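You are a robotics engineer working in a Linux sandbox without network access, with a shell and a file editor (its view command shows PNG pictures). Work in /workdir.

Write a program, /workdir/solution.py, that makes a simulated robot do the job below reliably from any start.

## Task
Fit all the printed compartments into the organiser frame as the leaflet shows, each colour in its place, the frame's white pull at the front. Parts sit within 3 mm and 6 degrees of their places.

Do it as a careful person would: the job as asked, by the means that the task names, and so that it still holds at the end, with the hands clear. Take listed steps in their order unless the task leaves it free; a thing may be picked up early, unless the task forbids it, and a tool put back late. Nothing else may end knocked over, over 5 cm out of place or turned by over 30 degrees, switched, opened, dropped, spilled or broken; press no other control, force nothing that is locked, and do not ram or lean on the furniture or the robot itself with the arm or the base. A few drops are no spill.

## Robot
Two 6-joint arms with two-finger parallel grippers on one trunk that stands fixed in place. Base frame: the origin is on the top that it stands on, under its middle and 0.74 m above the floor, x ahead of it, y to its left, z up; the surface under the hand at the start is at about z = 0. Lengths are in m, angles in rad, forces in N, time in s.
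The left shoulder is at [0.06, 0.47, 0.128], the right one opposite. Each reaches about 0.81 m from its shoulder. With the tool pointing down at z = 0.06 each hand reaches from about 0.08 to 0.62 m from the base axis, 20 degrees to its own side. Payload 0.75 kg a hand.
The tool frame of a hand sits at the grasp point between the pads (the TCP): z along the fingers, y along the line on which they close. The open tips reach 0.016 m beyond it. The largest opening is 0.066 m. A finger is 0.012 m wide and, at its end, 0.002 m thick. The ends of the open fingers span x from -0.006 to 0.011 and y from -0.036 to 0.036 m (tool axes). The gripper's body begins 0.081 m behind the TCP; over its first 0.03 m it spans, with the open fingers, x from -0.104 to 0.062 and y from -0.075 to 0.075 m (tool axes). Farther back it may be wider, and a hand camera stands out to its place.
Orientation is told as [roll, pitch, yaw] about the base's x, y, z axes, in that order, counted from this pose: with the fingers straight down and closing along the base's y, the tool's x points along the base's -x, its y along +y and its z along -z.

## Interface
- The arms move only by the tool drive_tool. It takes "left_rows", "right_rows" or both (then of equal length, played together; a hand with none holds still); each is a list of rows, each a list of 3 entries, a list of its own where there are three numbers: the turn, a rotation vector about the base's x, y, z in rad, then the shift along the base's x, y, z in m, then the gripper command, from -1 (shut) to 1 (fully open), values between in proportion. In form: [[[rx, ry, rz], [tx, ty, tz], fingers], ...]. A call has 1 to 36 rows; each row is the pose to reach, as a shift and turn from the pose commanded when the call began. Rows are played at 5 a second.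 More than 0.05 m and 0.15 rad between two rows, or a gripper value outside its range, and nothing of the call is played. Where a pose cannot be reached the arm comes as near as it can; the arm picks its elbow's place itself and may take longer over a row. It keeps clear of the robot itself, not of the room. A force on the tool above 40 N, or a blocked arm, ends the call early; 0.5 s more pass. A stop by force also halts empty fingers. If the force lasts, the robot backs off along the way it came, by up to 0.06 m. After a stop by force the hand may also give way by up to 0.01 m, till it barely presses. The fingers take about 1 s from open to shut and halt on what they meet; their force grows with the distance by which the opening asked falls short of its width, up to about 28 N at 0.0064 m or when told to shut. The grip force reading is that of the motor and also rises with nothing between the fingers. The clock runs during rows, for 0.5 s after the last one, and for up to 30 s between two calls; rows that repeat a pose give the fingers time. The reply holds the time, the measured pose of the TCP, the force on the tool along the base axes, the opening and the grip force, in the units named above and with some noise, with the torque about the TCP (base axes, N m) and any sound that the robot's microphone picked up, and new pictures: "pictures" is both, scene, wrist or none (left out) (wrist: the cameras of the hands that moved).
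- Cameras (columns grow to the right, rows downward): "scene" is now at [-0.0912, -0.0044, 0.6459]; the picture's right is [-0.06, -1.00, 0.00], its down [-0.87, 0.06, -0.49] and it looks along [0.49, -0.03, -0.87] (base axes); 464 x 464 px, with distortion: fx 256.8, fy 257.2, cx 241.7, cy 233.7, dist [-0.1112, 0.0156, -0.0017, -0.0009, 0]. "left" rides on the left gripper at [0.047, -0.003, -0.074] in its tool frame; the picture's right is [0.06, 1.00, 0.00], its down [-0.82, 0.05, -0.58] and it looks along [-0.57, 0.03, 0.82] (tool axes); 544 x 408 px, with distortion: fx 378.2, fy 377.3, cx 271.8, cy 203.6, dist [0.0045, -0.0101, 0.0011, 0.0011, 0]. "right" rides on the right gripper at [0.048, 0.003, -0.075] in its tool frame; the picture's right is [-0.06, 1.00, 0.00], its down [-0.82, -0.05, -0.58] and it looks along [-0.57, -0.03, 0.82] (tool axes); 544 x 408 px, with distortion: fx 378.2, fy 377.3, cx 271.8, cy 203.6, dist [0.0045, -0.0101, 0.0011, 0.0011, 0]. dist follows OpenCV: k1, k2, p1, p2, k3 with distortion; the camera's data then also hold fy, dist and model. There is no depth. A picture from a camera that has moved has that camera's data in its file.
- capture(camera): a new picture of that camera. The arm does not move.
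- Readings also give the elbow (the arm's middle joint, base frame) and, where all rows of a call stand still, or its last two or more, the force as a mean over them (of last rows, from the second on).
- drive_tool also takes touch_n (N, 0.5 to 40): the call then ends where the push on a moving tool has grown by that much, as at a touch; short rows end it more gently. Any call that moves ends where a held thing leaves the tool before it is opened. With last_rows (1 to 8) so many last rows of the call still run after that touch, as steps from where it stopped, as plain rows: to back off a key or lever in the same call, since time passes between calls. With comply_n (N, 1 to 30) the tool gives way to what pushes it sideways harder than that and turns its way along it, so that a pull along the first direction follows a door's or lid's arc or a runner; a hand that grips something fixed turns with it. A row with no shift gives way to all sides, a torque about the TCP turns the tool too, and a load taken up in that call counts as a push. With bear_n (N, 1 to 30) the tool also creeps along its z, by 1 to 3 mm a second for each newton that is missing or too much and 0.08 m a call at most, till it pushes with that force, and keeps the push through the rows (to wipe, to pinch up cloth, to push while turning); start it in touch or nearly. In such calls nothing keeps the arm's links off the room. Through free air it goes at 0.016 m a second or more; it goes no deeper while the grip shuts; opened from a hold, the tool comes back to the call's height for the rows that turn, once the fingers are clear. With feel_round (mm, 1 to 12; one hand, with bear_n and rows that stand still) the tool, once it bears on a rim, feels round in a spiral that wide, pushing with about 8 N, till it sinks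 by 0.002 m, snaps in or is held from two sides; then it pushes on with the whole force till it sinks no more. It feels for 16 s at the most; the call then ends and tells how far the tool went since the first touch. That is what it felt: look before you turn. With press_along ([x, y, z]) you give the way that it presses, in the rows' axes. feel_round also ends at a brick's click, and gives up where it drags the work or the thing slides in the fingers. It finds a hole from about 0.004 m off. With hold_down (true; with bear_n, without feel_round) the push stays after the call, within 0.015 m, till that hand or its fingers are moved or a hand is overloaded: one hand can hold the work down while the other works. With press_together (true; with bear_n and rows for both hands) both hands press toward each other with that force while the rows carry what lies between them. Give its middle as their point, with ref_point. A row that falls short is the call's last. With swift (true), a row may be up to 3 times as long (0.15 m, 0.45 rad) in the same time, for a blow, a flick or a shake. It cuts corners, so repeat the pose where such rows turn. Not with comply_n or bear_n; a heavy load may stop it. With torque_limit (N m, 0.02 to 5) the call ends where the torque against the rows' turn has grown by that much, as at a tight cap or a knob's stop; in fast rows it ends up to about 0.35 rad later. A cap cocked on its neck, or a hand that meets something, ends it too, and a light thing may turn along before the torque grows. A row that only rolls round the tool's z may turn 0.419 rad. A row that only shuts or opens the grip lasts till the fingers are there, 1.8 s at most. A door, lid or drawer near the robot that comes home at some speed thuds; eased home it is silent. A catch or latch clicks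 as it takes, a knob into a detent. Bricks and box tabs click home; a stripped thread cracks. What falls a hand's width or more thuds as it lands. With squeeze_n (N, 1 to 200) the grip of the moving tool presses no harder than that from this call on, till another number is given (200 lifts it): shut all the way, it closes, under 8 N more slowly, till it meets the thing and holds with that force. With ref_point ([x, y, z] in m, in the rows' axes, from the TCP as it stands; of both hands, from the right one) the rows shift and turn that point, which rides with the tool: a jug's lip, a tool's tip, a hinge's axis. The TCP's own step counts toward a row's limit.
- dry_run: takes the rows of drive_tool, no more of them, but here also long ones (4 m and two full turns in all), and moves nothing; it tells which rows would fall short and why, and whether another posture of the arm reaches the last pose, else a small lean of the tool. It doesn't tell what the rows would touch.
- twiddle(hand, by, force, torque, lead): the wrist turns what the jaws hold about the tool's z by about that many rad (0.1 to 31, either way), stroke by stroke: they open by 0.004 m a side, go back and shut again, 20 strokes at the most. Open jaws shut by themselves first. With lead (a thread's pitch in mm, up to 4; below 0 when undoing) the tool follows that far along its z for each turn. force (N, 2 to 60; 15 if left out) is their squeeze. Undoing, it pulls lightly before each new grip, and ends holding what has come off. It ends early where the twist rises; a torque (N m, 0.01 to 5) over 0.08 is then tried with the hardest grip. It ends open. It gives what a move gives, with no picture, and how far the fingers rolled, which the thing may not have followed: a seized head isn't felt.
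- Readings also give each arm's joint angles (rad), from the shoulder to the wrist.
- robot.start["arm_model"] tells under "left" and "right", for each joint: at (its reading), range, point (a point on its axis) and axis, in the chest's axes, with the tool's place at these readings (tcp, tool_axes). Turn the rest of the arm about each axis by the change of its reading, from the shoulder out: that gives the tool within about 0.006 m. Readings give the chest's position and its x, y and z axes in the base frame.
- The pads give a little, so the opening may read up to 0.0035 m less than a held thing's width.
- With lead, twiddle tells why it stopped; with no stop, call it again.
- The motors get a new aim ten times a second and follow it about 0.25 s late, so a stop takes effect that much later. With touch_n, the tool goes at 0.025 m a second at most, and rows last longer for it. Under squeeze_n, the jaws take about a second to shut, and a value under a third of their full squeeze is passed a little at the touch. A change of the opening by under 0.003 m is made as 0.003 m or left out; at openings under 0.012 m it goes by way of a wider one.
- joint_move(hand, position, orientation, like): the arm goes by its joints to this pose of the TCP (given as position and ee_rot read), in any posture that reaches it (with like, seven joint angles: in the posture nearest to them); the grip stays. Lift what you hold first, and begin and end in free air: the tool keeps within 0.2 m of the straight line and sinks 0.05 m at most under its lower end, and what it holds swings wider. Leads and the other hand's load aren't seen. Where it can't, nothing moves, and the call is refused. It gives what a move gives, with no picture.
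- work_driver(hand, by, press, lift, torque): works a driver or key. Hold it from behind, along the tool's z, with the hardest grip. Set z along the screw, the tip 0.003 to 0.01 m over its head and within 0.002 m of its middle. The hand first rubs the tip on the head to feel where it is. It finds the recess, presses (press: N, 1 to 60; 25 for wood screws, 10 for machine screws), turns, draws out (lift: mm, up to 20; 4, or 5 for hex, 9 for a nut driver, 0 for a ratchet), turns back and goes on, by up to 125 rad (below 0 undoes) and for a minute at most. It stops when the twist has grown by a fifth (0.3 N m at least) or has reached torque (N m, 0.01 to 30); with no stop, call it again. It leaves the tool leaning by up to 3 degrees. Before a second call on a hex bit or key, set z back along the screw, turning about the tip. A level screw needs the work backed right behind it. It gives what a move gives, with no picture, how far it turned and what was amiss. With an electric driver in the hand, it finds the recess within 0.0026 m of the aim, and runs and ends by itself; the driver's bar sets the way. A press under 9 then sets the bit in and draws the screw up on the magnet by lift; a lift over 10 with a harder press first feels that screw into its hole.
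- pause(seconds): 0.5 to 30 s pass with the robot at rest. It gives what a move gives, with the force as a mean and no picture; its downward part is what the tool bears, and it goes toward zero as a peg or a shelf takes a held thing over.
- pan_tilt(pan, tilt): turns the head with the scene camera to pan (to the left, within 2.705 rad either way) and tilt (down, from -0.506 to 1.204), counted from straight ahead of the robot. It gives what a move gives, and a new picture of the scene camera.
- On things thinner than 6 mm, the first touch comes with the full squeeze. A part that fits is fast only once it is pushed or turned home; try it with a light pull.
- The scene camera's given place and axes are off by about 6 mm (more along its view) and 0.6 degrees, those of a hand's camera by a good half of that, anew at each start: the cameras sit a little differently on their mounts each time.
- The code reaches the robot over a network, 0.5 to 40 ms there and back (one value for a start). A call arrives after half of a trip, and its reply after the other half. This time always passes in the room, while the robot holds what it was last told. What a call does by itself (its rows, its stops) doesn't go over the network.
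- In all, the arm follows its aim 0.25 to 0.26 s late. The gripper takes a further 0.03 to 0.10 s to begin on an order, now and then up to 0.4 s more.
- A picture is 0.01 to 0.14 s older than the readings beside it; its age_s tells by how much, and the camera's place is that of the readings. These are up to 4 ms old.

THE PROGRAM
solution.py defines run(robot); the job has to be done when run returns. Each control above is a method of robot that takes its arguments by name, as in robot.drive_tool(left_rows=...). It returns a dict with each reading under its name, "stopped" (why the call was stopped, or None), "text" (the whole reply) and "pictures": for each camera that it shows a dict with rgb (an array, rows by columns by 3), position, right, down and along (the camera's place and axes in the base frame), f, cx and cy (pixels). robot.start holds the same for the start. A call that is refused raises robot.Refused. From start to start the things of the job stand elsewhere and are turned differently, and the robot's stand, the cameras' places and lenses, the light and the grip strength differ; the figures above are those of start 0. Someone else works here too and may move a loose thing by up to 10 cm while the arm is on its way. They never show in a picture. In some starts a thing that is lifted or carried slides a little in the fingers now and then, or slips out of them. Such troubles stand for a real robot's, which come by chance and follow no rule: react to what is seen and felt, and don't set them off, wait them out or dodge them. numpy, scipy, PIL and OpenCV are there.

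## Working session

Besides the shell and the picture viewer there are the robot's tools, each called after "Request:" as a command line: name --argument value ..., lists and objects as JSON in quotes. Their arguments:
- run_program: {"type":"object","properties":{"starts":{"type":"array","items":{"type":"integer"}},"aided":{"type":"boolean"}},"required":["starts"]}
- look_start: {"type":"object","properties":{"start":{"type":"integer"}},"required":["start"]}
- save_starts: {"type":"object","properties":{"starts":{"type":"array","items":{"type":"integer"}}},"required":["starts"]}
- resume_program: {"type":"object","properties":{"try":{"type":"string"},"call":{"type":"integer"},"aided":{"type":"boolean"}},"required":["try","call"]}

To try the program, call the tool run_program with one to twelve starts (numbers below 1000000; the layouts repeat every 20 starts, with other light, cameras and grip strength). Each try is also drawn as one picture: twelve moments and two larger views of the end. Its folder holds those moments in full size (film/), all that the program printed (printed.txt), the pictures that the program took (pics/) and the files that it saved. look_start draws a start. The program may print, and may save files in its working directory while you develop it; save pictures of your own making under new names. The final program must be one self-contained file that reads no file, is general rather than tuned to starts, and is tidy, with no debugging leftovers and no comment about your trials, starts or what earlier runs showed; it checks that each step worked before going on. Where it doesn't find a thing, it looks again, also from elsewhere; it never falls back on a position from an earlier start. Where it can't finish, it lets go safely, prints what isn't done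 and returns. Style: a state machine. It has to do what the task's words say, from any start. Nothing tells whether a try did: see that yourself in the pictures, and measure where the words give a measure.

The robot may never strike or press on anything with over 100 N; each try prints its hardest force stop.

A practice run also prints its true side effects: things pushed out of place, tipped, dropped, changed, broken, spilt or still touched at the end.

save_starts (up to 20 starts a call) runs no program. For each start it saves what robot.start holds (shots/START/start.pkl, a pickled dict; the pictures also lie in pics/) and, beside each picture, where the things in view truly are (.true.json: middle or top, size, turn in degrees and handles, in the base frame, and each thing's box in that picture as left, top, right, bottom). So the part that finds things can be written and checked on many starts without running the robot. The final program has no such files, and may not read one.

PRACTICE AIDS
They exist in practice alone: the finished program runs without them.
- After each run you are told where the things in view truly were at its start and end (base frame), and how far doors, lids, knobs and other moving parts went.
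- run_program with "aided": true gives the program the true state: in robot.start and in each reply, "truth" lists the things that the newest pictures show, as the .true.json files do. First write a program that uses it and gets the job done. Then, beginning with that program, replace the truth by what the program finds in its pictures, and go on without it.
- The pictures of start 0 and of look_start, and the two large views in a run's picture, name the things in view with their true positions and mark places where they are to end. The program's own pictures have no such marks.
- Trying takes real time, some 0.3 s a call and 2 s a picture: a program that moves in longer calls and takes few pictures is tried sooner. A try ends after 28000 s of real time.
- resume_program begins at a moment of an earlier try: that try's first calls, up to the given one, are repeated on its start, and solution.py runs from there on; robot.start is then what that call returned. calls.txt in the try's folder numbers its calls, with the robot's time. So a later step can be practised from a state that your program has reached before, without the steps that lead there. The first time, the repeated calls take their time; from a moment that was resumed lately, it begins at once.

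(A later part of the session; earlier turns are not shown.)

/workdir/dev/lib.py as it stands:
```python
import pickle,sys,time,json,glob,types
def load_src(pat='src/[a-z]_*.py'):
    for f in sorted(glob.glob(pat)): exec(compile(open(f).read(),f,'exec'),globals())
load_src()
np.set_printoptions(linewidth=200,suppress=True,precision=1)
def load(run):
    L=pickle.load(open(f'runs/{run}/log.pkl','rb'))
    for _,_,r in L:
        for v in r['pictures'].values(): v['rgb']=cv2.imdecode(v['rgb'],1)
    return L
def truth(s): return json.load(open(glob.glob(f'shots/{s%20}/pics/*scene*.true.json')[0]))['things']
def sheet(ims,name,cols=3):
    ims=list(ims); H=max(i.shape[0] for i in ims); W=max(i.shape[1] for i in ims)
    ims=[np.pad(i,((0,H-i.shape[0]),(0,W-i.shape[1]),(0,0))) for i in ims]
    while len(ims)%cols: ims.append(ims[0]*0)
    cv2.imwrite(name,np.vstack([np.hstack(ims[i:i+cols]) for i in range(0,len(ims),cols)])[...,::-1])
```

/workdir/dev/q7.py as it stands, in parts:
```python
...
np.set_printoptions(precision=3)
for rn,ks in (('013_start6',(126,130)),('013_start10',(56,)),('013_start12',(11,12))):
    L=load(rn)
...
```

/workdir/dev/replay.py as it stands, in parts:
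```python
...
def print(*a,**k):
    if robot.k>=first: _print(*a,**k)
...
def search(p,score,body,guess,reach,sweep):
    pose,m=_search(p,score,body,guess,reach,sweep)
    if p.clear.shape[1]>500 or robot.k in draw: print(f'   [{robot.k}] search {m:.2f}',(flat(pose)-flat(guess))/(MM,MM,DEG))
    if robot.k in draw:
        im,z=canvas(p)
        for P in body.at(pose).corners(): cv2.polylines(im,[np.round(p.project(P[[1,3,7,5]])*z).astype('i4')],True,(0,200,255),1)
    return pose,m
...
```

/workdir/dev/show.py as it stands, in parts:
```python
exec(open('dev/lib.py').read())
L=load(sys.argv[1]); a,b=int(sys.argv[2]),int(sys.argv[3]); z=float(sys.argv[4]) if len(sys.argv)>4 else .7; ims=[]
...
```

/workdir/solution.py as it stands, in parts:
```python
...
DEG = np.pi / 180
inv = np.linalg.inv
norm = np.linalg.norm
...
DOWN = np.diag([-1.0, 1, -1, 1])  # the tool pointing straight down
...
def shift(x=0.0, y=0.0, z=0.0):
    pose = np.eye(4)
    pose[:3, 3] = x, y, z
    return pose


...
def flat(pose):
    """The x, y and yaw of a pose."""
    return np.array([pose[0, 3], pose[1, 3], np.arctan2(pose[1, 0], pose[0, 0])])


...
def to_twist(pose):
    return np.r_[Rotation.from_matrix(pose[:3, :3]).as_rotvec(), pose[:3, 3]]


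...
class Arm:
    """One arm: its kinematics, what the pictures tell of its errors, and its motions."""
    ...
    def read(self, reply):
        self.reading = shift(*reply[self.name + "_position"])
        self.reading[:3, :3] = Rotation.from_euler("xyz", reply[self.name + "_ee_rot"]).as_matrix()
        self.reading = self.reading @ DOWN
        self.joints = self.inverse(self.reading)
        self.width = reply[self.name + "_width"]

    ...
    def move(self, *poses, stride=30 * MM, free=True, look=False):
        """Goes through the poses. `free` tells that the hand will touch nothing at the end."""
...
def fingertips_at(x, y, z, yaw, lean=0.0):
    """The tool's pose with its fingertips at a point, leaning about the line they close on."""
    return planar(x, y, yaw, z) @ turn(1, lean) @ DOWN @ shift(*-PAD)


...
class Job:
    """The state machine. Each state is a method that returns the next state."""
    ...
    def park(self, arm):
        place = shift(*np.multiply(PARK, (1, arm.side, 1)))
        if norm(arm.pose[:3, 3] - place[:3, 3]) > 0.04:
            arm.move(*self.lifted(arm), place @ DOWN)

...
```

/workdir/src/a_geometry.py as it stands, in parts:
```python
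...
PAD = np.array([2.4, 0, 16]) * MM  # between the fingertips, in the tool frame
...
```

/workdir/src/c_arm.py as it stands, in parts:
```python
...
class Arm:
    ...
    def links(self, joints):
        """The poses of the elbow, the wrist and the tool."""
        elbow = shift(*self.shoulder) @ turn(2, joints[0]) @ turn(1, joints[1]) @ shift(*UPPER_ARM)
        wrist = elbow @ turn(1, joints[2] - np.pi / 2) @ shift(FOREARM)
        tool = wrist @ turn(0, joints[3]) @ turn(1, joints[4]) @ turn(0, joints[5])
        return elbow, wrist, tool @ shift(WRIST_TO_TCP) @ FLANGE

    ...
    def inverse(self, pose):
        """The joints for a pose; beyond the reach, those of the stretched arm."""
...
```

```bash
cd /workdir && cat runs/013_start9/printed.txt | head -20; python dev/replay.py 013_start9 30 16,17,18,22 2>&1 | head -80
```

```text
61 insert: the frame is not where it was
65 carry: the frame is not where it was
68 carry: the frame is not where it was
71 carry: the frame is not where it was
74 carry: the frame is not where it was
77 carry: the frame is not where it was
real 297 s
[1] park l at [268. 460. 208.] err [-0.9 -0.2  0.1 -2.1  0.   7.5] w66.0
[2] park r at [ 269. -461.  202.] err [ 0.3  0.1 -0.  -0.8 -1.3  2.1] w66.0
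   [3] fit calibrate n126 sup 0.81 cnt 95 [ 0.   0.  -0.  -1.3  0.1 -2.3] spread 0.05 0.10
   [4] fit calibrate n126 sup 0.70 cnt 89 [-0.  -0.   0.  -1.8 -0.1  7.7] spread 0.05 0.12
   [5] fit update n2308 sup 0.64 cnt 792 [ 0.   0.  -0.7 -1.   1.8  0. ] spread 0.09 0.60
   [5] fit find_boards n374 sup 0.72 cnt 212 [ 0.  -0.  -0.5 -8.6 -3.1  0. ] spread 0.12 0.79
   [5] fit find_boards n374 sup 0.80 cnt 232 [-0.  -0.   0.5 -4.8  2.5  0. ] spread 0.11 0.73
[6] travel l at [332.  72. 145.] err [  1.    0.8  -0.3  -1.    1.4 -10. ] w66.0
   [6] search 0.68 [-23.7   0.   -1. ]
   [6] fit sight_frame n2308 sup 0.82 cnt 804 [ 0.   1.2  0.4 -0.8  6.3 -3.1] spread 0.07 0.10
   [6] fit sight_frame n2308 sup 0.82 cnt 804 [ 0.  0.  0.  0.  0. -0.] spread 0.07 0.10
   [6] fit sight_frame n2308 sup 0.82 cnt 804 [-0. -0. -0. -0. -0.  0.] spread 0.07 0.10
   [6] fit fit_frame n2308 sup 0.82 cnt 804 [ 0.  0.  0.  0. -0.  0.] spread 0.07 0.19
[7] travel l at [388. 102. 100.] err [ 0.9 -0.9  0.1  2.5  0.9 -0.8] w23.7
   [7] fit fit_frame n2308 sup 0.84 cnt 238 [-0.4 -0.   0.   1.1  0.7  0. ] spread 0.16 0.32
[8] slide_frame l at [385. 104.  68.] err [-0.3  0.1  0.1 -1.6  1.3  1.7] w23.7
   [8] fit fit_frame n2308 sup 0.77 cnt 162 [-0.  -0.3  0.1 -0.5  0.5  0.4] spread 0.14 0.25
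[9] slide_frame l at [386. 104.  32.] err [-0.1 -0.1  0.1  0.3  0.6  0.9] w23.7
[11] slide_frame l at [245. 115.  31.] err [ 0.6 -0.3  2.2  4.9  2.9  0.4] w4.8
[13] park l at [269. 457. 208.] err [-0.9 -0.3  0.2 -0.7 -2.8  7.8] w23.7
   [15] fit update n2308 sup 0.68 cnt 961 [ 0.  -0.   0.4  0.7  6.9  0. ] spread 0.07 0.53
[16] travel r at [227. -83. 150.] err [-0.2  0.3  0.1 -1.1 -1.7 -4.2] w66.0
   [16] search 0.75 [-19.    7.8   0. ]
   [16] fit sight_frame n2308 sup 0.69 cnt 811 [ 1.5  0.7  0.7  2.7  3.2 -0.4] spread 0.07 0.11
   [16] fit sight_frame n2308 sup 0.69 cnt 811 [ 0.  0. -0. -0.  0. -0.] spread 0.07 0.11
   [16] fit sight_frame n2308 sup 0.69 cnt 812 [-0. -0.  0.  0. -0.  0.] spread 0.07 0.11
   [16] fit fit_frame n2308 sup 0.69 cnt 812 [ 0. -0. -0. -0. -0. -0.] spread 0.07 0.20
[17] travel r at [ 486. -363.  131.] err [ 0.8  1.5 -0.4 -0.5 -0.5 -1.8] w66.0
   [17] search 0.79 [-18.9  23.2   0. ]
   [17] fit fit_part n308 sup 0.73 cnt 160 [-0.3 -0.1  0.3 10.   1.1  8.1] spread 0.69 0.32
[18] grip r at [ 467. -288.   76.] err [-0.2 -0.2  0.4 -1.2  2.5 -0.9] w66.0
   [18] fit fit_part n308 sup 0.66 cnt 111 [ 0.2  0.1  2.2 -6.1 -0.6  1.2] spread 0.66 0.20
[19] grip r at [ 466. -285.   68.] err [ 0.3 -0.   0.1 -0.6 -1.1 -1. ] w66.0
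[20] grip r at [ 468. -285.   52.] err [-0.6  0.  -0.2  0.5 -0.5  1.3] w66.0
[22] travel r at [310. -34. 121.] err [-1.2 -0.4  0.1 -1.1  1.2  0.1] w42.6
   [22] fit fit_part n308 sup 0.59 cnt 82 [-0.1 -0.6  0.1  0.2  0.1  0.1] spread 0.48 0.18
   [22] fit fit_frame n2308 sup 0.72 cnt 151 [-0.2  0.  -0.1 -0.7 -1.   0.7] spread 0.23 0.68
[23] ease r at [314. -39.  91.] err [ 0.4  0.2 -0.2  3.7 -2.3 -2.8] w42.6
   [23] fit fit_part n308 sup 0.60 cnt 84 [-0.5 -0.2 -0.1  0.   0.1  0. ] spread 0.47 0.18
   [23] fit fit_frame n2308 sup 0.72 cnt 150 [ 0.   0.2  0.1  0.3  0.3 -0.3] spread 0.22 0.55
[24] ease r at [311. -37.  95.] err [-0.2 -0.2  0.2  0.3 -1.1  1.1] w42.6
   [24] fit fit_part n308 sup 0.61 cnt 85 [-0.1  0.2  0.   0.   0.  -0. ] spread 0.47 0.18
   [24] fit fit_frame n2308 sup 0.71 cnt 154 [ 0.1  0.1  0.   0.2 -0.1  0.1] spread 0.23 0.56
[25] insert r at [311. -35.  75.] err [-0.1 -0.1 -0.3 -0.2  1.   1. ] w42.6
[26] lower r at [311. -35.  50.] err [ 0.3 -0.2 -0.3  0.   1.   3. ] w42.6
   [26] fit fit_part n308 sup 0.60 cnt 83 [-0.  -0.4 -0.  -0.  -0.   0.1] spread 0.48 0.18
   [26] fit fit_frame n2308 sup 0.51 cnt 114 [ 0.1 -0.   0.   0.3  0.1 -0.2] spread 0.31 0.32
[28] release r at [311. -34. 100.] err [-0.4  0.3 -0.3  0.5  1.5  0. ] w53.7
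   [28] fit fit_part n308 sup 0.65 cnt 101 [ 0.2 -0.6 -0.6 -0.7 -0.4 -0.2] spread 1.01 0.29
   [28] fit fit_frame n2308 sup 0.60 cnt 274 [ 0.1 -0.2 -0.2 -0.6 -0.2 -0.1] spread 0.13 0.22
[29] park r at [ 267. -457.  211.] err [-1.  -1.   0.1 -2.9  2.8 11.3] w53.7
[30] travel l at [214.  83. 148.] err [ 0.8 -0.2 -0.1  1.2  1.3 -6.5] w66.0
   [30] search 0.73 [-1.7  7.8 -2. ]
   [30] fit sight_frame n2616 sup 0.71 cnt 885 [-0.1  0.4  1.   4.4  2.1 -1.4] spread 0.07 0.08
   [30] fit sight_frame n2616 sup 0.71 cnt 885 [ 0. -0.  0.  0.  0. -0.] spread 0.07 0.08
   [30] fit sight_frame n2616 sup 0.71 cnt 885 [ 0. -0. -0.  0.  0.  0.] spread 0.07 0.08
   [30] fit fit_frame n2616 sup 0.71 cnt 886 [-0. -0. -0. -0.  0. -0.] spread 0.07 0.18
end
[array([-0. ,  0.1, -0.5, -0.7, -0.2,  0.5]), array([ 0. , -0.3,  0.1,  0.9,  1.4,  0.4])] [array([-2.9,  1.2], dtype=float32), array([-3.6, -1. ], dtype=float32)]
```

View /workdir/dev/a.png

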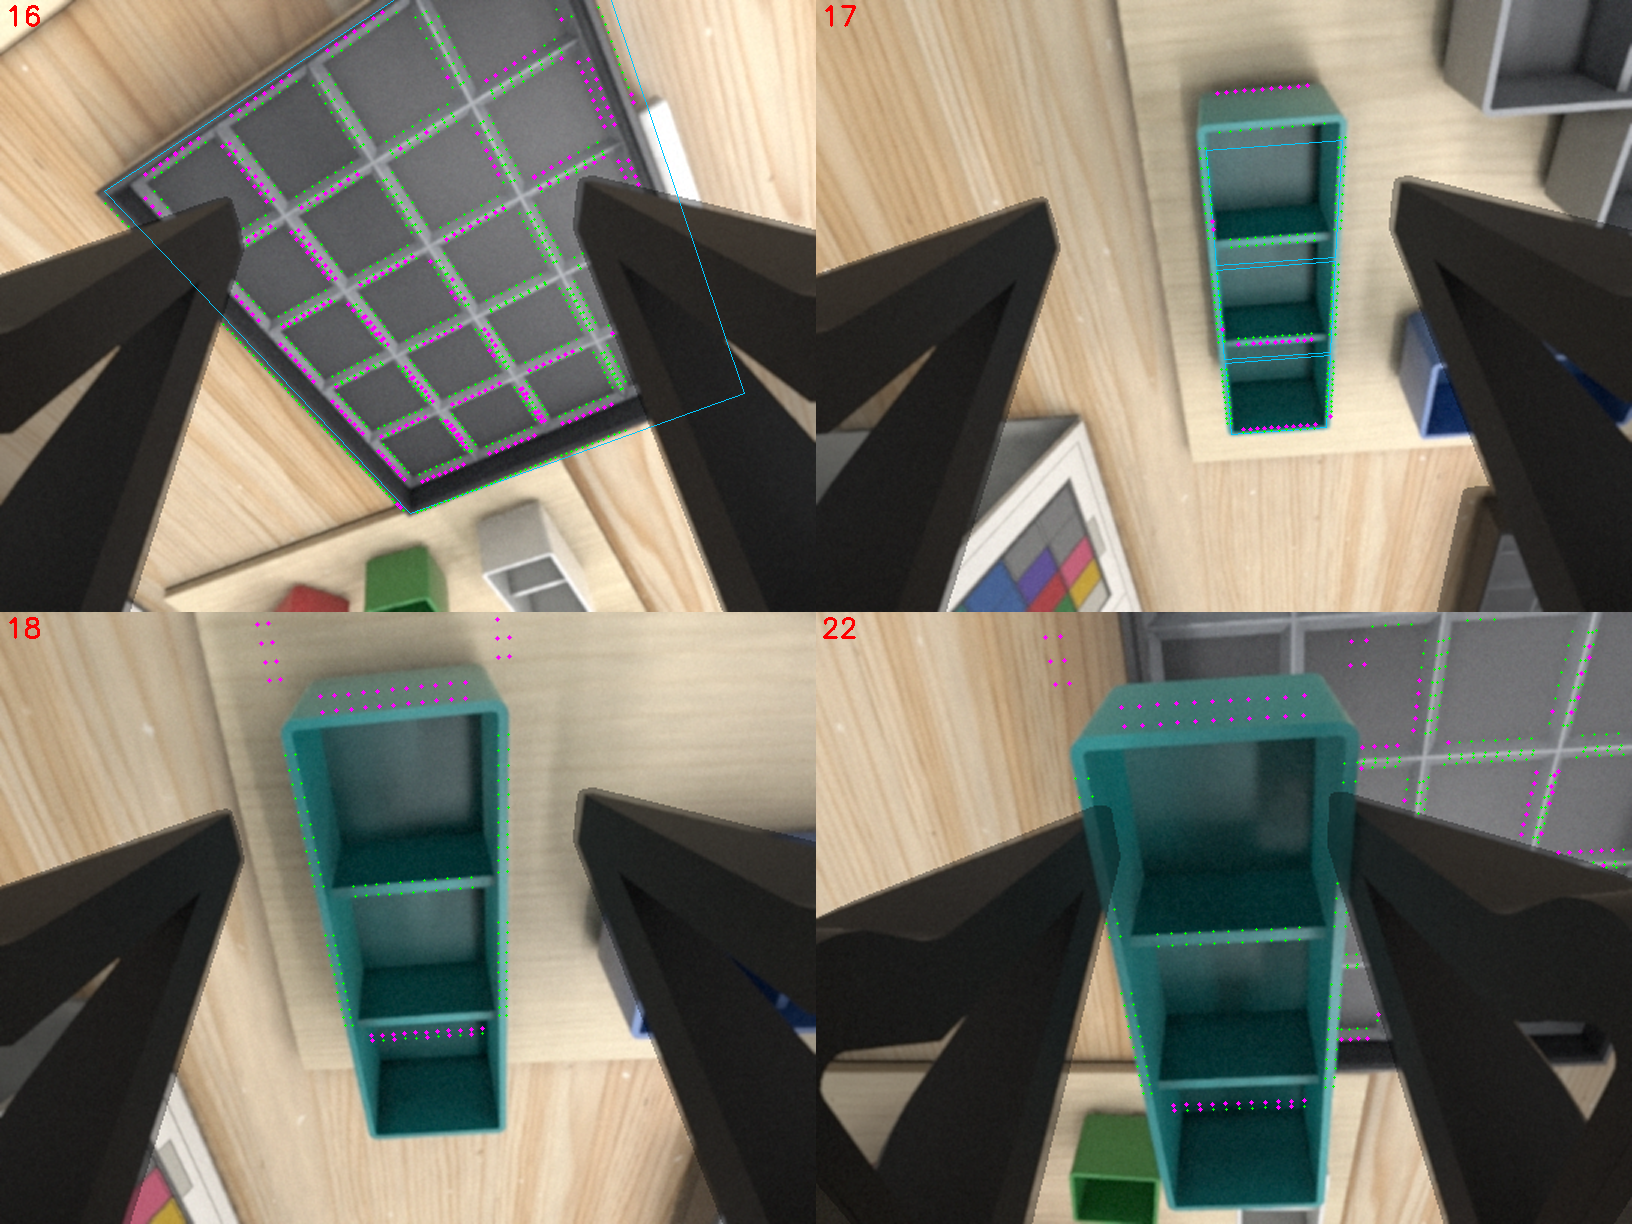

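```bash
cd /workdir && cat > dev/exp_dry.py <<'EOF'

def run(robot):
    import pickle
    job = Job(robot); out = []
    for arm in job.arms: job.park(arm)
    for arm in job.arms:
        arm.move(shift(0.30, 0.15*arm.side, 0.15) @ DOWN)
        for y in (-0.06, 0.0, 0.08, 0.2, 0.3):
            for z in (0.03, 0.13):
                for yaw in (0, -90, 180, 90):
                    for lean in (0, 24, -24):
                        if lean and z > 0.1: continue
                        yw = arm.side * yaw * DEG
                        poses = [fingertips_at(x, y*arm.side, z, yw, lean*DEG) for x in np.linspace(0.27, 0.06, 31)]
                        rows = []
                        for p in poses:
                            r = to_twist(p @ inv(arm.command))[:3]
                            if yaw == 180 and r[2]*arm.side > 0: r = r - 2*np.pi*r/norm(r)
                            rows.append([r.tolist(), (p-arm.command)[:3, 3].tolist(), 1])
                        try: t = robot.dry_run(**{arm.name+'_rows': rows})
                        except robot.Refused as e: t = {'text': 'refused '+str(e)}
                        out.append((arm.name, y, z, yaw, lean, poses, t))
        job.park(arm)
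    pickle.dump(out, open('dry.pkl', 'wb'))
    print(out[0][-1].keys()); print(out[0][-1]['text'][:900])
EOF
cat src/[a-z]_*.py dev/exp_dry.py > solution.py; python - <<'EOF'
exec(open('dev/lib.py').read())
for r in ('013_start6','013_start10'):
    L=load(r); a=[Arm(types.SimpleNamespace(start=L[0][2]),n) for n in ('left','right')]
    for k,(n,kw,rep) in enumerate(L):
        if 'body' in rep['text']:
            arm=a['right_rows' in kw]; arm.read(rep); i=rep['text'].find('body'); print(r,k,arm.name,arm.reading[:3,3]*1000,flat(arm.reading@DOWN)[2]/DEG,np.round(arm.joints*100),rep['text'][max(0,i-150):i+100].replace('\n',' ')); break
EOF
```

```text
013_start6 126 right [181.4  41.3 113.9] -0.2864788975654116 [134.  65.  98.  -1. 152. 135.] .349] right_elbow: [0.1121, -0.248, 0.3321] right hand out of reach, approached as far as the arm can: row 12 (row 12: the arm would meet the robot's body; short by 0.015 m and 0.0 rad) right joints allow a turn about the tool's z of: [1.571, -4.363]
013_start10 56 left [253.7 -79.  121.3] -3.036676314193363 [-134.   83.   66.   33.  155. -128.] , 1.278] left_elbow: [0.1189, 0.215, 0.2859] left hand out of reach, approached as far as the arm can: row 13 (row 13: the arm would meet the robot's body; short by 0.01 m and 0.017 rad) right_position: [0.2652, -0.4508, 0.2059] right_ee_rot: [0.017,
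```

Request:
run_program --starts '[0]'

```text
start 0: the program ran to its end; ended at 20 s after 166 calls; force stops 0; side effects: none; picture: runs/014_start0/film.png
truly, at the start (base frame, m): organiser frame middle [0.376, -0.045, 0.014], turned -90.0 degrees; corner compartment middle [0.412, 0.293, 0.028], turned 2.0 degrees; long compartment middle [0.438, -0.354, 0.028], turned -91.0 degrees; square compartment middle [0.229, -0.265, 0.028], turned -83.0 degrees; double compartment middle [0.447, 0.174, 0.028], turned 142.0 degrees; double compartment middle [0.338, -0.284, 0.028], turned -28.0 degrees; double compartment middle [0.237, 0.164, 0.028], turned 2.0 degrees; square compartment middle [0.321, 0.147, 0.028], turned -94.0 degrees; square compartment middle [0.228, -0.355, 0.028], turned -96.0 degrees; corner compartment middle [0.331, -0.414, 0.028], turned -91.0 degrees; square compartment middle [0.232, 0.32, 0.028], turned 28.0 degrees; square compartment middle [0.31, 0.257, 0.028], turned -78.0 degrees; parts board middle [0.333, -0.352, 0.005], turned -91.0 degrees; parts board middle [0.34, 0.228, 0.005], turned -88.0 degrees; leaflet middle [0.625, -0.065, 0.133], turned -90.0 degrees
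truly, at the end (base frame, m): organiser frame middle [0.376, -0.045, 0.014], turned -90.0 degrees; corner compartment middle [0.412, 0.293, 0.028], turned 2.0 degrees; long compartment middle [0.438, -0.354, 0.028], turned -91.0 degrees; square compartment middle [0.229, -0.265, 0.028], turned -83.0 degrees; double compartment middle [0.447, 0.174, 0.028], turned 142.0 degrees; double compartment middle [0.338, -0.284, 0.028], turned -28.0 degrees; double compartment middle [0.237, 0.164, 0.028], turned 2.0 degrees; square compartment middle [0.321, 0.147, 0.028], turned -94.0 degrees; square compartment middle [0.228, -0.355, 0.028], turned -96.0 degrees; corner compartment middle [0.331, -0.414, 0.028], turned -91.0 degrees; square compartment middle [0.232, 0.32, 0.028], turned 28.0 degrees; square compartment middle [0.31, 0.257, 0.028], turned -78.0 degrees; parts board middle [0.333, -0.352, 0.005], turned -91.0 degrees; parts board middle [0.34, 0.228, 0.005], turned -88.0 degrees
dict_keys(['stopped', 'text', 'left hand would fall short', 'pictures'])
left hand would fall short: row 14, 15, 16, 17, 18, 19, 20, 21, 22, 23, 24, 25, 26, 27, 28, 29, 30, 31 (row 14: the arm would meet the robot's body; short by 0.004 m and 0.0 rad; no clear posture reaches the last pose from here)
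```

```bash
cd /workdir && cat > dev/t14.py <<'EOF'
exec(open('dev/lib.py').read())
import re
out=pickle.load(open('runs/014_start0/dry.pkl','rb'))
d=pickle.load(open('shots/0/start.pkl','rb')); arms={n:Arm(types.SimpleNamespace(start=d),n) for n in ('left','right')}
for name,y,z,yaw,lean,poses,t in out:
    m=re.search(r'\(row (\d+): ([^;]*)',t['text']); a=arms[name]
    if name=='right' and lean: continue
    if not m: print(name[0],y,z,yaw,lean,t['text'][:40]); continue
    k=int(m.group(1))-1; j=a.inverse(poses[k]); e,w,_=a.links(j)
    if 'body' in m.group(2): print(name[0],y,z,yaw,lean,'k',k,'tip x %.0f'%((poses[k]@shift(*PAD))[0,3]*1000),'swing %.2f'%(j[0]*a.side),'wrist',np.round(w[:3,3]*1000),'elb',np.round(e[:3,3]*1000))
EOF
python dev/t14.py
```

```text
l -0.06 0.03 0 0 k 13 tip x 179 swing -1.35 wrist [181. -60. 246.] elb [116. 227. 305.]
l -0.06 0.03 0 -24 k 1 tip x 263 swing -1.35 wrist [177. -60. 228.] elb [115. 224. 301.]
l -0.06 0.03 -90 0 k 14 tip x 172 swing -1.36 wrist [172. -62. 246.] elb [111. 225. 304.]
l -0.06 0.03 -90 -24 k 17 tip x 151 swing -1.37 wrist [151.  26. 228.] elb [ 98. 285. 369.]
l -0.06 0.03 180 0 k 13 tip x 179 swing -1.35 wrist [177. -60. 246.] elb [113. 227. 306.]
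l -0.06 0.03 180 24 k 0 tip x 270 swing -1.35 wrist [180. -60. 226.] elb [116. 224. 300.]
l -0.06 0.03 90 0 k 13 tip x 179 swing -1.35 wrist [179. -58. 246.] elb [114. 229. 308.]
l -0.06 0.03 90 24 k 16 tip x 158 swing -1.35 wrist [158.  30. 226.] elb [101. 287. 370.]
l 0.0 0.03 0 0 k 15 tip x 165 swing -1.35 wrist [167.  -0. 246.] elb [105. 272. 356.]
l 0.0 0.03 0 24 k 28 tip x 74 swing -1.35 wrist [164.  -0. 226.] elb [105. 266. 351.]
l 0.0 0.03 0 -24 k 3 tip x 249 swing -1.35 wrist [163.   0. 228.] elb [105. 267. 352.]
l 0.0 0.03 -90 0 k 16 tip x 158 swing -1.37 wrist [158.  -2. 246.] elb [101. 271. 356.]
l 0.0 0.03 -90 24 k 13 tip x 179 swing -1.36 wrist [179. -90. 226.] elb [117. 201. 263.]
l 0.0 0.03 -90 -24 k 19 tip x 137 swing -1.37 wrist [137.  86. 228.] elb [ 88. 328. 398.]
l 0.0 0.03 180 0 k 15 tip x 165 swing -1.36 wrist [163.   0. 246.] elb [103. 272. 357.]
l 0.0 0.03 180 24 k 2 tip x 256 swing -1.35 wrist [166.   0. 226.] elb [106. 266. 351.]
l 0.0 0.03 180 -24 k 27 tip x 81 swing -1.35 wrist [167.  -0. 228.] elb [106. 267. 352.]
l 0.0 0.03 90 0 k 15 tip x 165 swing -1.35 wrist [165.   2. 246.] elb [104. 274. 358.]
l 0.0 0.03 90 24 k 17 tip x 151 swing -1.34 wrist [151.  90. 226.] elb [ 94. 329. 398.]
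l 0.0 0.03 90 -24 k 12 tip x 186 swing -1.35 wrist [186. -86. 228.] elb [120. 204. 267.]
l 0.0 0.13 0 0 k 15 tip x 165 swing -1.35 wrist [167.   0. 346.] elb [101. 291. 373.]
l 0.0 0.13 -90 0 k 16 tip x 158 swing -1.37 wrist [158.  -2. 346.] elb [ 97. 290. 373.]
l 0.0 0.13 180 0 k 15 tip x 165 swing -1.36 wrist [163.   0. 346.] elb [ 99. 292. 374.]
l 0.0 0.13 90 0 k 15 tip x 165 swing -1.35 wrist [165.   2. 346.] elb [100. 294. 375.]
l 0.08 0.03 0 0 k 18 tip x 144 swing -1.35 wrist [146.  80. 246.] elb [ 91. 332. 399.]
l 0.08 0.03 0 24 every row is in reach
l 0.08 0.03 0 -24 k 5 tip x 235 swing -1.35 wrist [149.  80. 228.] elb [ 94. 323. 394.]
l 0.08 0.03 -90 0 k 18 tip x 144 swing -1.36 wrist [144.  78. 246.] elb [ 90. 330. 398.]
l 0.08 0.03 -90 24 k 16 tip x 158 swing -1.37 wrist [158. -10. 226.] elb [103. 260. 346.]
l 0.08 0.03 -90 -24 k 21 tip x 123 swing -1.37 wrist [123. 166. 228.] elb [ 77. 389. 423.]
l 0.08 0.03 180 0 k 18 tip x 144 swing -1.36 wrist [142.  80. 246.] elb [ 89. 332. 399.]
l 0.08 0.03 180 24 k 5 tip x 235 swing -1.36 wrist [145.  80. 226.] elb [ 92. 323. 394.]
l 0.08 0.03 180 -24 k 30 tip x 60 swing -1.35 wrist [146.  80. 228.] elb [ 92. 324. 395.]
l 0.08 0.03 90 0 k 17 tip x 151 swing -1.34 wrist [151.  82. 246.] elb [ 92. 333. 400.]
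l 0.08 0.03 90 24 k 20 tip x 130 swing -1.34 wrist [130. 170. 226.] elb [ 79. 391. 423.]
l 0.08 0.03 90 -24 k 14 tip x 172 swing -1.34 wrist [172.  -6. 228.] elb [109. 262. 347.]
l 0.08 0.13 0 0 k 18 tip x 144 swing -1.35 wrist [146.  80. 346.] elb [ 83. 365. 414.]
l 0.08 0.13 -90 0 k 18 tip x 144 swing -1.36 wrist [144.  78. 346.] elb [ 83. 363. 414.]
l 0.08 0.13 180 0 k 18 tip x 144 swing -1.36 wrist [142.  80. 346.] elb [ 82. 366. 415.]
l 0.08 0.13 90 0 k 17 tip x 151 swing -1.34 wrist [151.  82. 346.] elb [ 84. 367. 415.]
l 0.2 0.03 0 0 k 22 tip x 116 swing -1.36 wrist [118. 200. 246.] elb [ 69. 430. 431.]
l 0.2 0.03 0 24 every row is in reach
l 0.2 0.03 0 -24 k 9 tip x 207 swing -1.35 wrist [121. 200. 228.] elb [ 72. 417. 429.]
l 0.2 0.03 -90 0 k 22 tip x 116 swing -1.37 wrist [116. 198. 246.] elb [ 68. 429. 431.]
l 0.2 0.03 -90 24 k 19 tip x 137 swing -1.36 wrist [137. 110. 226.] elb [ 87. 345. 406.]
l 0.2 0.03 -90 -24 k 25 tip x 95 swing -1.38 wrist [ 95. 286. 228.] elb [ 54. 502. 432.]
l 0.2 0.03 180 0 k 22 tip x 116 swing -1.37 wrist [114. 200. 246.] elb [ 68. 431. 431.]
l 0.2 0.03 180 24 k 9 tip x 207 swing -1.36 wrist [117. 200. 226.] elb [ 71. 416. 429.]
l 0.2 0.03 180 -24 every row is in reach
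l 0.2 0.03 90 0 k 21 tip x 123 swing -1.34 wrist [123. 202. 246.] elb [ 69. 432. 431.]
l 0.2 0.03 90 24 k 24 tip x 102 swing -1.34 wrist [102. 290. 226.] elb [ 52. 502. 432.]
l 0.2 0.03 90 -24 k 18 tip x 144 swing -1.34 wrist [144. 114. 228.] elb [ 89. 349. 407.]
l 0.2 0.13 0 0 k 22 tip x 116 swing -1.36 wrist [118. 200. 346.] elb [ 58. 480. 434.]
l 0.2 0.13 -90 0 k 22 tip x 116 swing -1.37 wrist [116. 198. 346.] elb [ 58. 479. 434.]
l 0.2 0.13 180 0 k 22 tip x 116 swing -1.37 wrist [114. 200. 346.] elb [ 58. 481. 434.]
l 0.2 0.13 90 0 k 21 tip x 123 swing -1.34 wrist [123. 202. 346.] elb [ 57. 482. 434.]
l 0.3 0.03 0 0 k 25 tip x 95 swing -1.35 wrist [ 97. 300. 246.] elb [ 46. 534. 427.]
l 0.3 0.03 0 24 every row is in reach
l 0.3 0.03 0 -24 k 13 tip x 179 swing -1.38 wrist [ 93. 300. 228.] elb [ 51. 518. 430.]
l 0.3 0.03 -90 0 k 26 tip x 88 swing -1.41 wrist [ 88. 298. 246.] elb [ 50. 534. 427.]
l 0.3 0.03 -90 24 k 23 tip x 109 swing -1.38 wrist [109. 210. 226.] elb [ 68. 426. 431.]
l 0.3 0.03 -90 -24 k 29 tip x 67 swing -1.49 wrist [ 67. 386. 228.] elb [ 46. 644. 379.]
l 0.3 0.03 180 0 k 25 tip x 95 swing -1.38 wrist [ 93. 300. 246.] elb [ 48. 535. 427.]
l 0.3 0.03 180 24 k 12 tip x 186 swing -1.36 wrist [ 96. 300. 226.] elb [ 50. 515. 430.]
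l 0.3 0.03 180 -24 every row is in reach
l 0.3 0.03 90 0 k 25 tip x 95 swing -1.36 wrist [ 95. 302. 246.] elb [ 46. 537. 426.]
l 0.3 0.03 90 24 k 19 tip x 137 swing -0.80 wrist [137. 390. 226.] elb [-30. 564. 405.]
l 0.3 0.03 90 -24 k 22 tip x 116 swing -1.36 wrist [116. 214. 228.] elb [ 69. 430. 431.]
l 0.3 0.13 0 0 k 25 tip x 95 swing -1.35 wrist [ 97. 300. 346.] elb [ 34. 586. 410.]
l 0.3 0.13 -90 0 k 26 tip x 88 swing -1.41 wrist [ 88. 298. 346.] elb [ 41. 587. 410.]
l 0.3 0.13 180 0 k 25 tip x 95 swing -1.38 wrist [ 93. 300. 346.] elb [ 37. 588. 409.]
l 0.3 0.13 90 0 k 25 tip x 95 swing -1.36 wrist [ 95. 302. 346.] elb [ 35. 590. 408.]
r -0.06 0.03 0 0 k 13 tip x 179 swing -1.35 wrist [181.  60. 246.] elb [ 116. -227.  305.]
r -0.06 0.03 -90 0 k 13 tip x 179 swing -1.35 wrist [179.  62. 246.] elb [ 115. -225.  303.]
r -0.06 0.03 180 0 k 13 tip x 179 swing -1.35 wrist [177.  60. 246.] elb [ 113. -227.  306.]
r -0.06 0.03 90 0 k 13 tip x 179 swing -1.35 wrist [179.  58. 246.] elb [ 114. -229.  308.]
r 0.0 0.03 0 0 k 15 tip x 165 swing -1.35 wrist [167.   0. 246.] elb [ 105. -272.  356.]
r 0.0 0.03 -90 0 k 16 tip x 158 swing -1.37 wrist [158.   2. 246.] elb [ 101. -271.  356.]
r 0.0 0.03 180 0 k 15 tip x 165 swing -1.36 wrist [163.  -0. 246.] elb [ 103. -272.  357.]
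r 0.0 0.03 90 0 k 15 tip x 165 swing -1.35 wrist [165.  -2. 246.] elb [ 104. -274.  358.]
r 0.0 0.13 0 0 k 15 tip x 165 swing -1.35 wrist [167.   0. 346.] elb [ 101. -291.  373.]
r 0.0 0.13 -90 0 k 16 tip x 158 swing -1.37 wrist [158.   2. 346.] elb [  97. -290.  373.]
r 0.0 0.13 180 0 k 15 tip x 165 swing -1.36 wrist [163.  -0. 346.] elb [  99. -292.  374.]
r 0.0 0.13 90 0 k 15 tip x 165 swing -1.35 wrist [165.  -2. 346.] elb [ 100. -294.  375.]
r 0.08 0.03 0 0 k 18 tip x 144 swing -1.35 wrist [146. -80. 246.] elb [  91. -332.  399.]
r 0.08 0.03 -90 0 k 18 tip x 144 swing -1.36 wrist [144. -78. 246.] elb [  90. -330.  398.]
r 0.08 0.03 180 0 k 18 tip x 144 swing -1.36 wrist [142. -80. 246.] elb [  89. -332.  399.]
r 0.08 0.03 90 0 k 18 tip x 144 swing -1.36 wrist [144. -82. 246.] elb [  90. -334.  400.]
r 0.08 0.13 0 0 k 18 tip x 144 swing -1.35 wrist [146. -80. 346.] elb [  83. -365.  414.]
r 0.08 0.13 -90 0 k 18 tip x 144 swing -1.36 wrist [144. -78. 346.] elb [  83. -363.  414.]
r 0.08 0.13 180 0 k 18 tip x 144 swing -1.36 wrist [142. -80. 346.] elb [  82. -366.  415.]
r 0.08 0.13 90 0 k 18 tip x 144 swing -1.36 wrist [144. -82. 346.] elb [  82. -368.  415.]
r 0.2 0.03 0 0 k 22 tip x 116 swing -1.36 wrist [ 118. -200.  246.] elb [  69. -430.  431.]
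r 0.2 0.03 -90 0 k 22 tip x 116 swing -1.37 wrist [ 116. -198.  246.] elb [  68. -429.  431.]
r 0.2 0.03 180 0 k 22 tip x 116 swing -1.37 wrist [ 114. -200.  246.] elb [  68. -431.  431.]
r 0.2 0.03 90 0 k 22 tip x 116 swing -1.36 wrist [ 116. -202.  246.] elb [  68. -433.  432.]
r 0.2 0.13 0 0 k 22 tip x 116 swing -1.36 wrist [ 118. -200.  346.] elb [  58. -480.  434.]
r 0.2 0.13 -90 0 k 22 tip x 116 swing -1.37 wrist [ 116. -198.  346.] elb [  58. -479.  434.]
r 0.2 0.13 180 0 k 22 tip x 116 swing -1.37 wrist [ 114. -200.  346.] elb [  58. -481.  434.]
r 0.2 0.13 90 0 k 22 tip x 116 swing -1.36 wrist [ 116. -202.  346.] elb [  57. -483.  434.]
r 0.3 0.03 0 0 k 25 tip x 95 swing -1.35 wrist [  97. -300.  246.] elb [  46. -534.  427.]
r 0.3 0.03 -90 0 k 26 tip x 88 swing -1.41 wrist [  88. -298.  246.] elb [  50. -534.  427.]
r 0.3 0.03 180 0 k 25 tip x 95 swing -1.38 wrist [  93. -300.  246.] elb [  48. -535.  427.]
r 0.3 0.03 90 0 k 25 tip x 95 swing -1.36 wrist [  95. -302.  246.] elb [  46. -537.  426.]
r 0.3 0.13 0 0 k 25 tip x 95 swing -1.35 wrist [  97. -300.  346.] elb [  34. -586.  410.]
r 0.3 0.13 -90 0 k 26 tip x 88 swing -1.41 wrist [  88. -298.  346.] elb [  41. -587.  410.]
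r 0.3 0.13 180 0 k 25 tip x 95 swing -1.38 wrist [  93. -300.  346.] elb [  37. -588.  409.]
r 0.3 0.13 90 0 k 25 tip x 95 swing -1.36 wrist [  95. -302.  346.] elb [  35. -590.  408.]
```

```bash
cd /workdir && grep -H . runs/01[123]_start*/printed.txt | grep -v real | cut -c1-150 | head -70
```

```text
runs/011_start1/printed.txt:  hover [ 0.1  0.1 -0.4 -2.  -2.1 41.7]
runs/011_start1/printed.txt:  hover [-0.2 -0.2 -0.2 -1.  -0.4 43.3]
runs/011_start1/printed.txt:  low 0 [-0.4  0.1  0.1 -0.7  0.8  0.3]
runs/011_start1/printed.txt:teal right seat [ 0.1 -0.2  0.  -0.2  0.4 -0.5]
runs/011_start1/printed.txt:carry: the left arm stopped: stopped in row 6 (left hand): the held thing left the tool; the commanded pose is now the mea
runs/011_start1/printed.txt:  hover [-0.3 -0.2 -0.1  0.9  1.  45.6]
runs/011_start1/printed.txt:  low 0 [ 0.1  0.1 -0.  -1.4 -0.3  0.5]
runs/011_start1/printed.txt:orange left seat [-0.4 -0.2  0.  -0.6 -0.4 -0.1]
runs/011_start1/printed.txt:  hover [-0.4  0.3  0.  -0.8 -0.3 44.5]
runs/011_start1/printed.txt:  low 16 [-0.1 -0.5  0.2 -0.3  0.4 17.5]
runs/011_start1/printed.txt:blue right seat [-0.1  0.1  0.2  0.5  0.1  0.2]
runs/011_start1/printed.txt:  hover [-0.  -0.3  0.5 -0.9  3.4 46.7]
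runs/011_start1/printed.txt:  hover [ 0.2 -0.5  0.1  2.1 -0.7 46.2]
runs/011_start1/printed.txt:  low 16 [ 0.1 -0.2  0.3 -2.2  0.2 15.5]
runs/011_start1/printed.txt:  low 16 [-0.1 -0.1  0.1 -1.9  0.6 16.7]
runs/011_start1/printed.txt:red left seat [ 0.3  0.4  0.5 -0.3  1.1 -0.6]
runs/011_start1/printed.txt:  hover [ 0.  -0.4  0.2 -0.7  0.8 44.7]
runs/011_start1/printed.txt:  low 21 [ 0.  -0.1 -0.2  0.5 -1.3 21.8]
runs/011_start1/printed.txt:yellow left seat [ 0.2  0.1  0.2 -0.6  0.7 -0.1]
runs/011_start1/printed.txt:  hover [-0.3  0.1 -0.  -1.1 -0.4 42.9]
runs/011_start1/printed.txt:  low 15 [-0.3 -0.3 -0.1 -0.3  0.3 16.4]
runs/011_start1/printed.txt:purple right seat [-0.2  0.3  0.1  0.9 -1.  -0.8]
runs/011_start1/printed.txt:  hover [ 0.3 -0.5 -0.2  0.2  1.1 45.1]
runs/011_start1/printed.txt:  low 13 [-0.  -0.2  0.1 -0.1 -0.2 13.5]
runs/011_start1/printed.txt:green left seat [ 0.3  0.   0.1  0.2 -0.5 -0.5]
runs/011_start1/printed.txt:  hover [ 0.  -0.6 -0.3  1.3  0.7 46.4]
runs/011_start1/printed.txt:  low 14 [ 0.3  0.2  0.4 -0.8 -1.2 14.7]
runs/011_start1/printed.txt:white left seat [-0.4  0.2  0.5  0.2 -0.5 -0.5]
runs/011_start1/printed.txt:  hover [-0.6 -0.3 -0.  -0.3 -1.  45.8]
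runs/011_start1/printed.txt:  low 0 [-0.3 -0.7  0.  -0.6  0.3  0. ]
runs/011_start1/printed.txt:pink left seat [-0.1  0.7 -0.1 -0.5  0.4 -0.2]
runs/011_start1/printed.txt:  hover [ 0.6  0.9  0.2  1.6 -2.5 43.3]
runs/011_start1/printed.txt:  hover [-0.4 -0.2 -0.4  0.6 -1.9 41. ]
runs/011_start1/printed.txt:  low 16 [ 0.5 -0.6  0.  -0.4  0.9 18.9]
runs/011_start1/printed.txt:yellow right seat [-0.3  0.1 -0.  -0.3 -0.2 -0.5]
runs/011_start1/printed.txt:  hover [-0.4 -0.4 -0.3  0.5  2.1 45.3]
runs/011_start1/printed.txt:  hover [ 0.3  0.3  0.1  1.   0.7 44.1]
runs/011_start1/printed.txt:  low 16 [-0.3  0.  -0.2 -0.7 -2.6 18.1]
runs/011_start1/printed.txt:  low 16 [-0.3  0.4 -0.1 -0.4 -2.8 17.2]
runs/011_start1/printed.txt:  low 16 [-0.4 -0.  -0.1  1.2 -2.5 17.3]
runs/011_start1/printed.txt:insert: the grey part does not go into its place
runs/011_start1/printed.txt:  hover [ 0.2  0.2 -0.6  0.5 -1.2 43.8]
runs/011_start1/printed.txt:  low 16 [-0.  -0.   0.1  0.   0.4 18.1]
runs/011_start1/printed.txt:grey right seat [ 0.   0.3  0.2  0.2 -0.  -0. ]
runs/011_start2/printed.txt:  hover [ 0.2  0.2 -0.2 -0.6 -1.2 43.2]
runs/011_start2/printed.txt:  low 0 [-0.5 -0.1 -0.1 -0.4 -0.3  0.4]
runs/011_start2/printed.txt:teal right seat [ 0.3 -0.2 -0.2 -0.3  0.1 -0.4]
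runs/011_start2/printed.txt:  hover [ 0.7  0.1  0.  -2.7  0.4 45. ]
runs/011_start2/printed.txt:  hover [-0.  -0.   0.1 -0.4 -0.7 46. ]
runs/011_start2/printed.txt:  low 0 [ 0.5 -0.5 -0.2  0.6  0.9 -0.2]
runs/011_start2/printed.txt:orange left seat [ 0.9 -0.4  0.1  0.6  0.7  0.4]
runs/011_start2/printed.txt:  hover [-0.2  0.1 -0.2  0.  -0.6 45.5]
runs/011_start2/printed.txt:  low 16 [-0.4 -0.4  0.2  0.   1.2 15.9]
runs/011_start2/printed.txt:blue right seat [-0.2 -0.2 -0.7  0.1  0.3 -0.5]
runs/011_start2/printed.txt:  hover [ 0.2  0.1 -0.  -1.   2.2 45.2]
runs/011_start2/printed.txt:  low 13 [-0.2  0.3 -0.  -1.3 -1.  13. ]
runs/011_start2/printed.txt:red left seat [ 0.   0.   0.2  0.2  0.2 -0.4]
runs/011_start2/printed.txt:  hover [-0.2 -0.1 -0.1 -1.8  1.2 42.8]
runs/011_start2/printed.txt:  low 16 [-0.1 -0.1  0.2  0.8 -0.9 16.2]
runs/011_start2/printed.txt:yellow left seat [ 0.1  0.4 -0.2  0.2 -0.  -0.7]
runs/011_start2/printed.txt:  hover [ 0.3 -0.4  0.   0.9  1.2 42.2]
runs/011_start2/printed.txt:  low 16 [ 0.1 -0.3 -0.1  1.2 -0.1 15.7]
runs/011_start2/printed.txt:purple right seat [-0.4 -0.5 -0.3 -0.   0.3 -1.1]
runs/011_start2/printed.txt:  hover [ 0.2 -0.2 -0.2 -1.2 -0.1 43.9]
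runs/011_start2/printed.txt:  low 14 [ 0.1  0.1  0.2 -1.3 -0.3 14.5]
runs/011_start2/printed.txt:green left seat [ 0.1  0.  -0.3  0.9 -0.7 -0.8]
runs/011_start2/printed.txt:  hover [-0.2 -0.5 -0.9 -0.4  2.7 42.5]
runs/011_start2/printed.txt:  hover [ 0.1  0.2  0.  -1.1 -1.  45. ]
runs/011_start2/printed.txt:  low 0 [-0.2 -0.3  0.2 -1.  -0.3 -0.5]
runs/011_start2/printed.txt:white left seat [-0.4 -0.2  0.2 -0.7 -0.6 -1.1]
```

```bash
cd /workdir && grep -H . runs/01[23]_start*/printed.txt | grep -v -e real -e hover -e ' low ' | cut -c6-150 | grep -v "012.*seat" | head -50; python - <<'EOF'
exec(open('dev/lib.py').read())
for r in sorted(glob.glob('runs/0[01][0-9]_start*/log.pkl')):
    L=pickle.load(open(r,'rb'))
    for k,(n,kw,rep) in enumerate(L):
        if 'left the tool' in rep['text']:
            s='left' if 'left_rows' in kw else 'right'
            print(r,k,len(kw[s+'_rows']),L[k-1][2][s+'_position'],rep[s+'_position'],L[k-1][2]['time'],rep['time'],rep['stopped'],[x for x in rep['text'].split('\n') if 'sound' in x or 'thud' in x])
EOF
```

```text
012_start18/printed.txt:grip: the blue part is not where it was
012_start18/printed.txt:  caught [ 0.5  0.3 -1.   0.5 -1.  33.9]
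012_start2/printed.txt:  caught [ 0.1 -0.2 -0.5 -0.5 -0.3 32.6]
012_start3/printed.txt:grip: the red part is not where it was
012_start3/printed.txt:  caught [ 0.6 -0.8 -0.1 -2.8  0.6 32.6]
012_start3/printed.txt:  caught [ 0.4 -1.3  0.   1.1  1.  32.6]
012_start3/printed.txt:  caught [ 0.4 -0.5 -0.9  0.1  0.4 32.7]
012_start4/printed.txt:grip: the teal part is not where it was
012_start4/printed.txt:choose: the frame is not where it was
012_start4/printed.txt:choose: the frame is not where it was
012_start4/printed.txt:  caught [ 0.1 -0.2  0.3  0.9  0.8 30.4]
013_start10/printed.txt:57 carry: the left arm stopped: out of reach
013_start10/printed.txt:61 carry: the left arm stopped: out of reach
013_start10/printed.txt:64 carry: the left arm stopped: out of reach
013_start10/printed.txt:67 carry: the left arm stopped: out of reach
013_start10/printed.txt:70 carry: the left arm stopped: out of reach
013_start10/printed.txt:73 carry: the left arm stopped: out of reach
013_start11/printed.txt:173 insert: the yellow part catches on a rim
013_start12/printed.txt:13 slide_frame: the left arm stopped: out of reach
013_start12/printed.txt:104 approach: the right arm stopped: stopped in row 11 (right hand): the force on the too
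013_start12/printed.txt:109 approach: the right arm stopped: stopped in row 21 (right hand): the force on the too
013_start12/printed.txt:113 approach: the right arm stopped: stopped in row 20 (right hand): the force on the too
013_start12/printed.txt:117 approach: the right arm stopped: stopped in row 11 (right hand): the arm was blocked;
013_start12/printed.txt:121 approach: the right arm stopped: stopped in row 10 (right hand): the arm was blocked;
013_start13/printed.txt:45 grip: the blue part is not where it was
013_start15/printed.txt:31 approach: the orange part is not where it was
013_start15/printed.txt:37 approach: the orange part is not where it was
013_start15/printed.txt:42 approach: the orange part is not where it was
013_start15/printed.txt:47 approach: the orange part is not where it was
013_start15/printed.txt:52 approach: the orange part is not where it was
013_start15/printed.txt:57 approach: the orange part is not where it was
013_start6/printed.txt:127 carry: the right arm stopped: out of reach
013_start6/printed.txt:131 carry: the right arm stopped: out of reach
013_start6/printed.txt:134 carry: the right arm stopped: out of reach
013_start6/printed.txt:137 carry: the right arm stopped: out of reach
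013_start6/printed.txt:140 carry: the right arm stopped: out of reach
013_start6/printed.txt:143 carry: the right arm stopped: out of reach
013_start9/printed.txt:61 insert: the frame is not where it was
013_start9/printed.txt:65 carry: the frame is not where it was
013_start9/printed.txt:68 carry: the frame is not where it was
013_start9/printed.txt:71 carry: the frame is not where it was
013_start9/printed.txt:74 carry: the frame is not where it was
013_start9/printed.txt:77 carry: the frame is not where it wasTraceback (most recent call last):
  File "<stdin>", line 5, in <module>
TypeError: string indices must be integers, not 'str'
```

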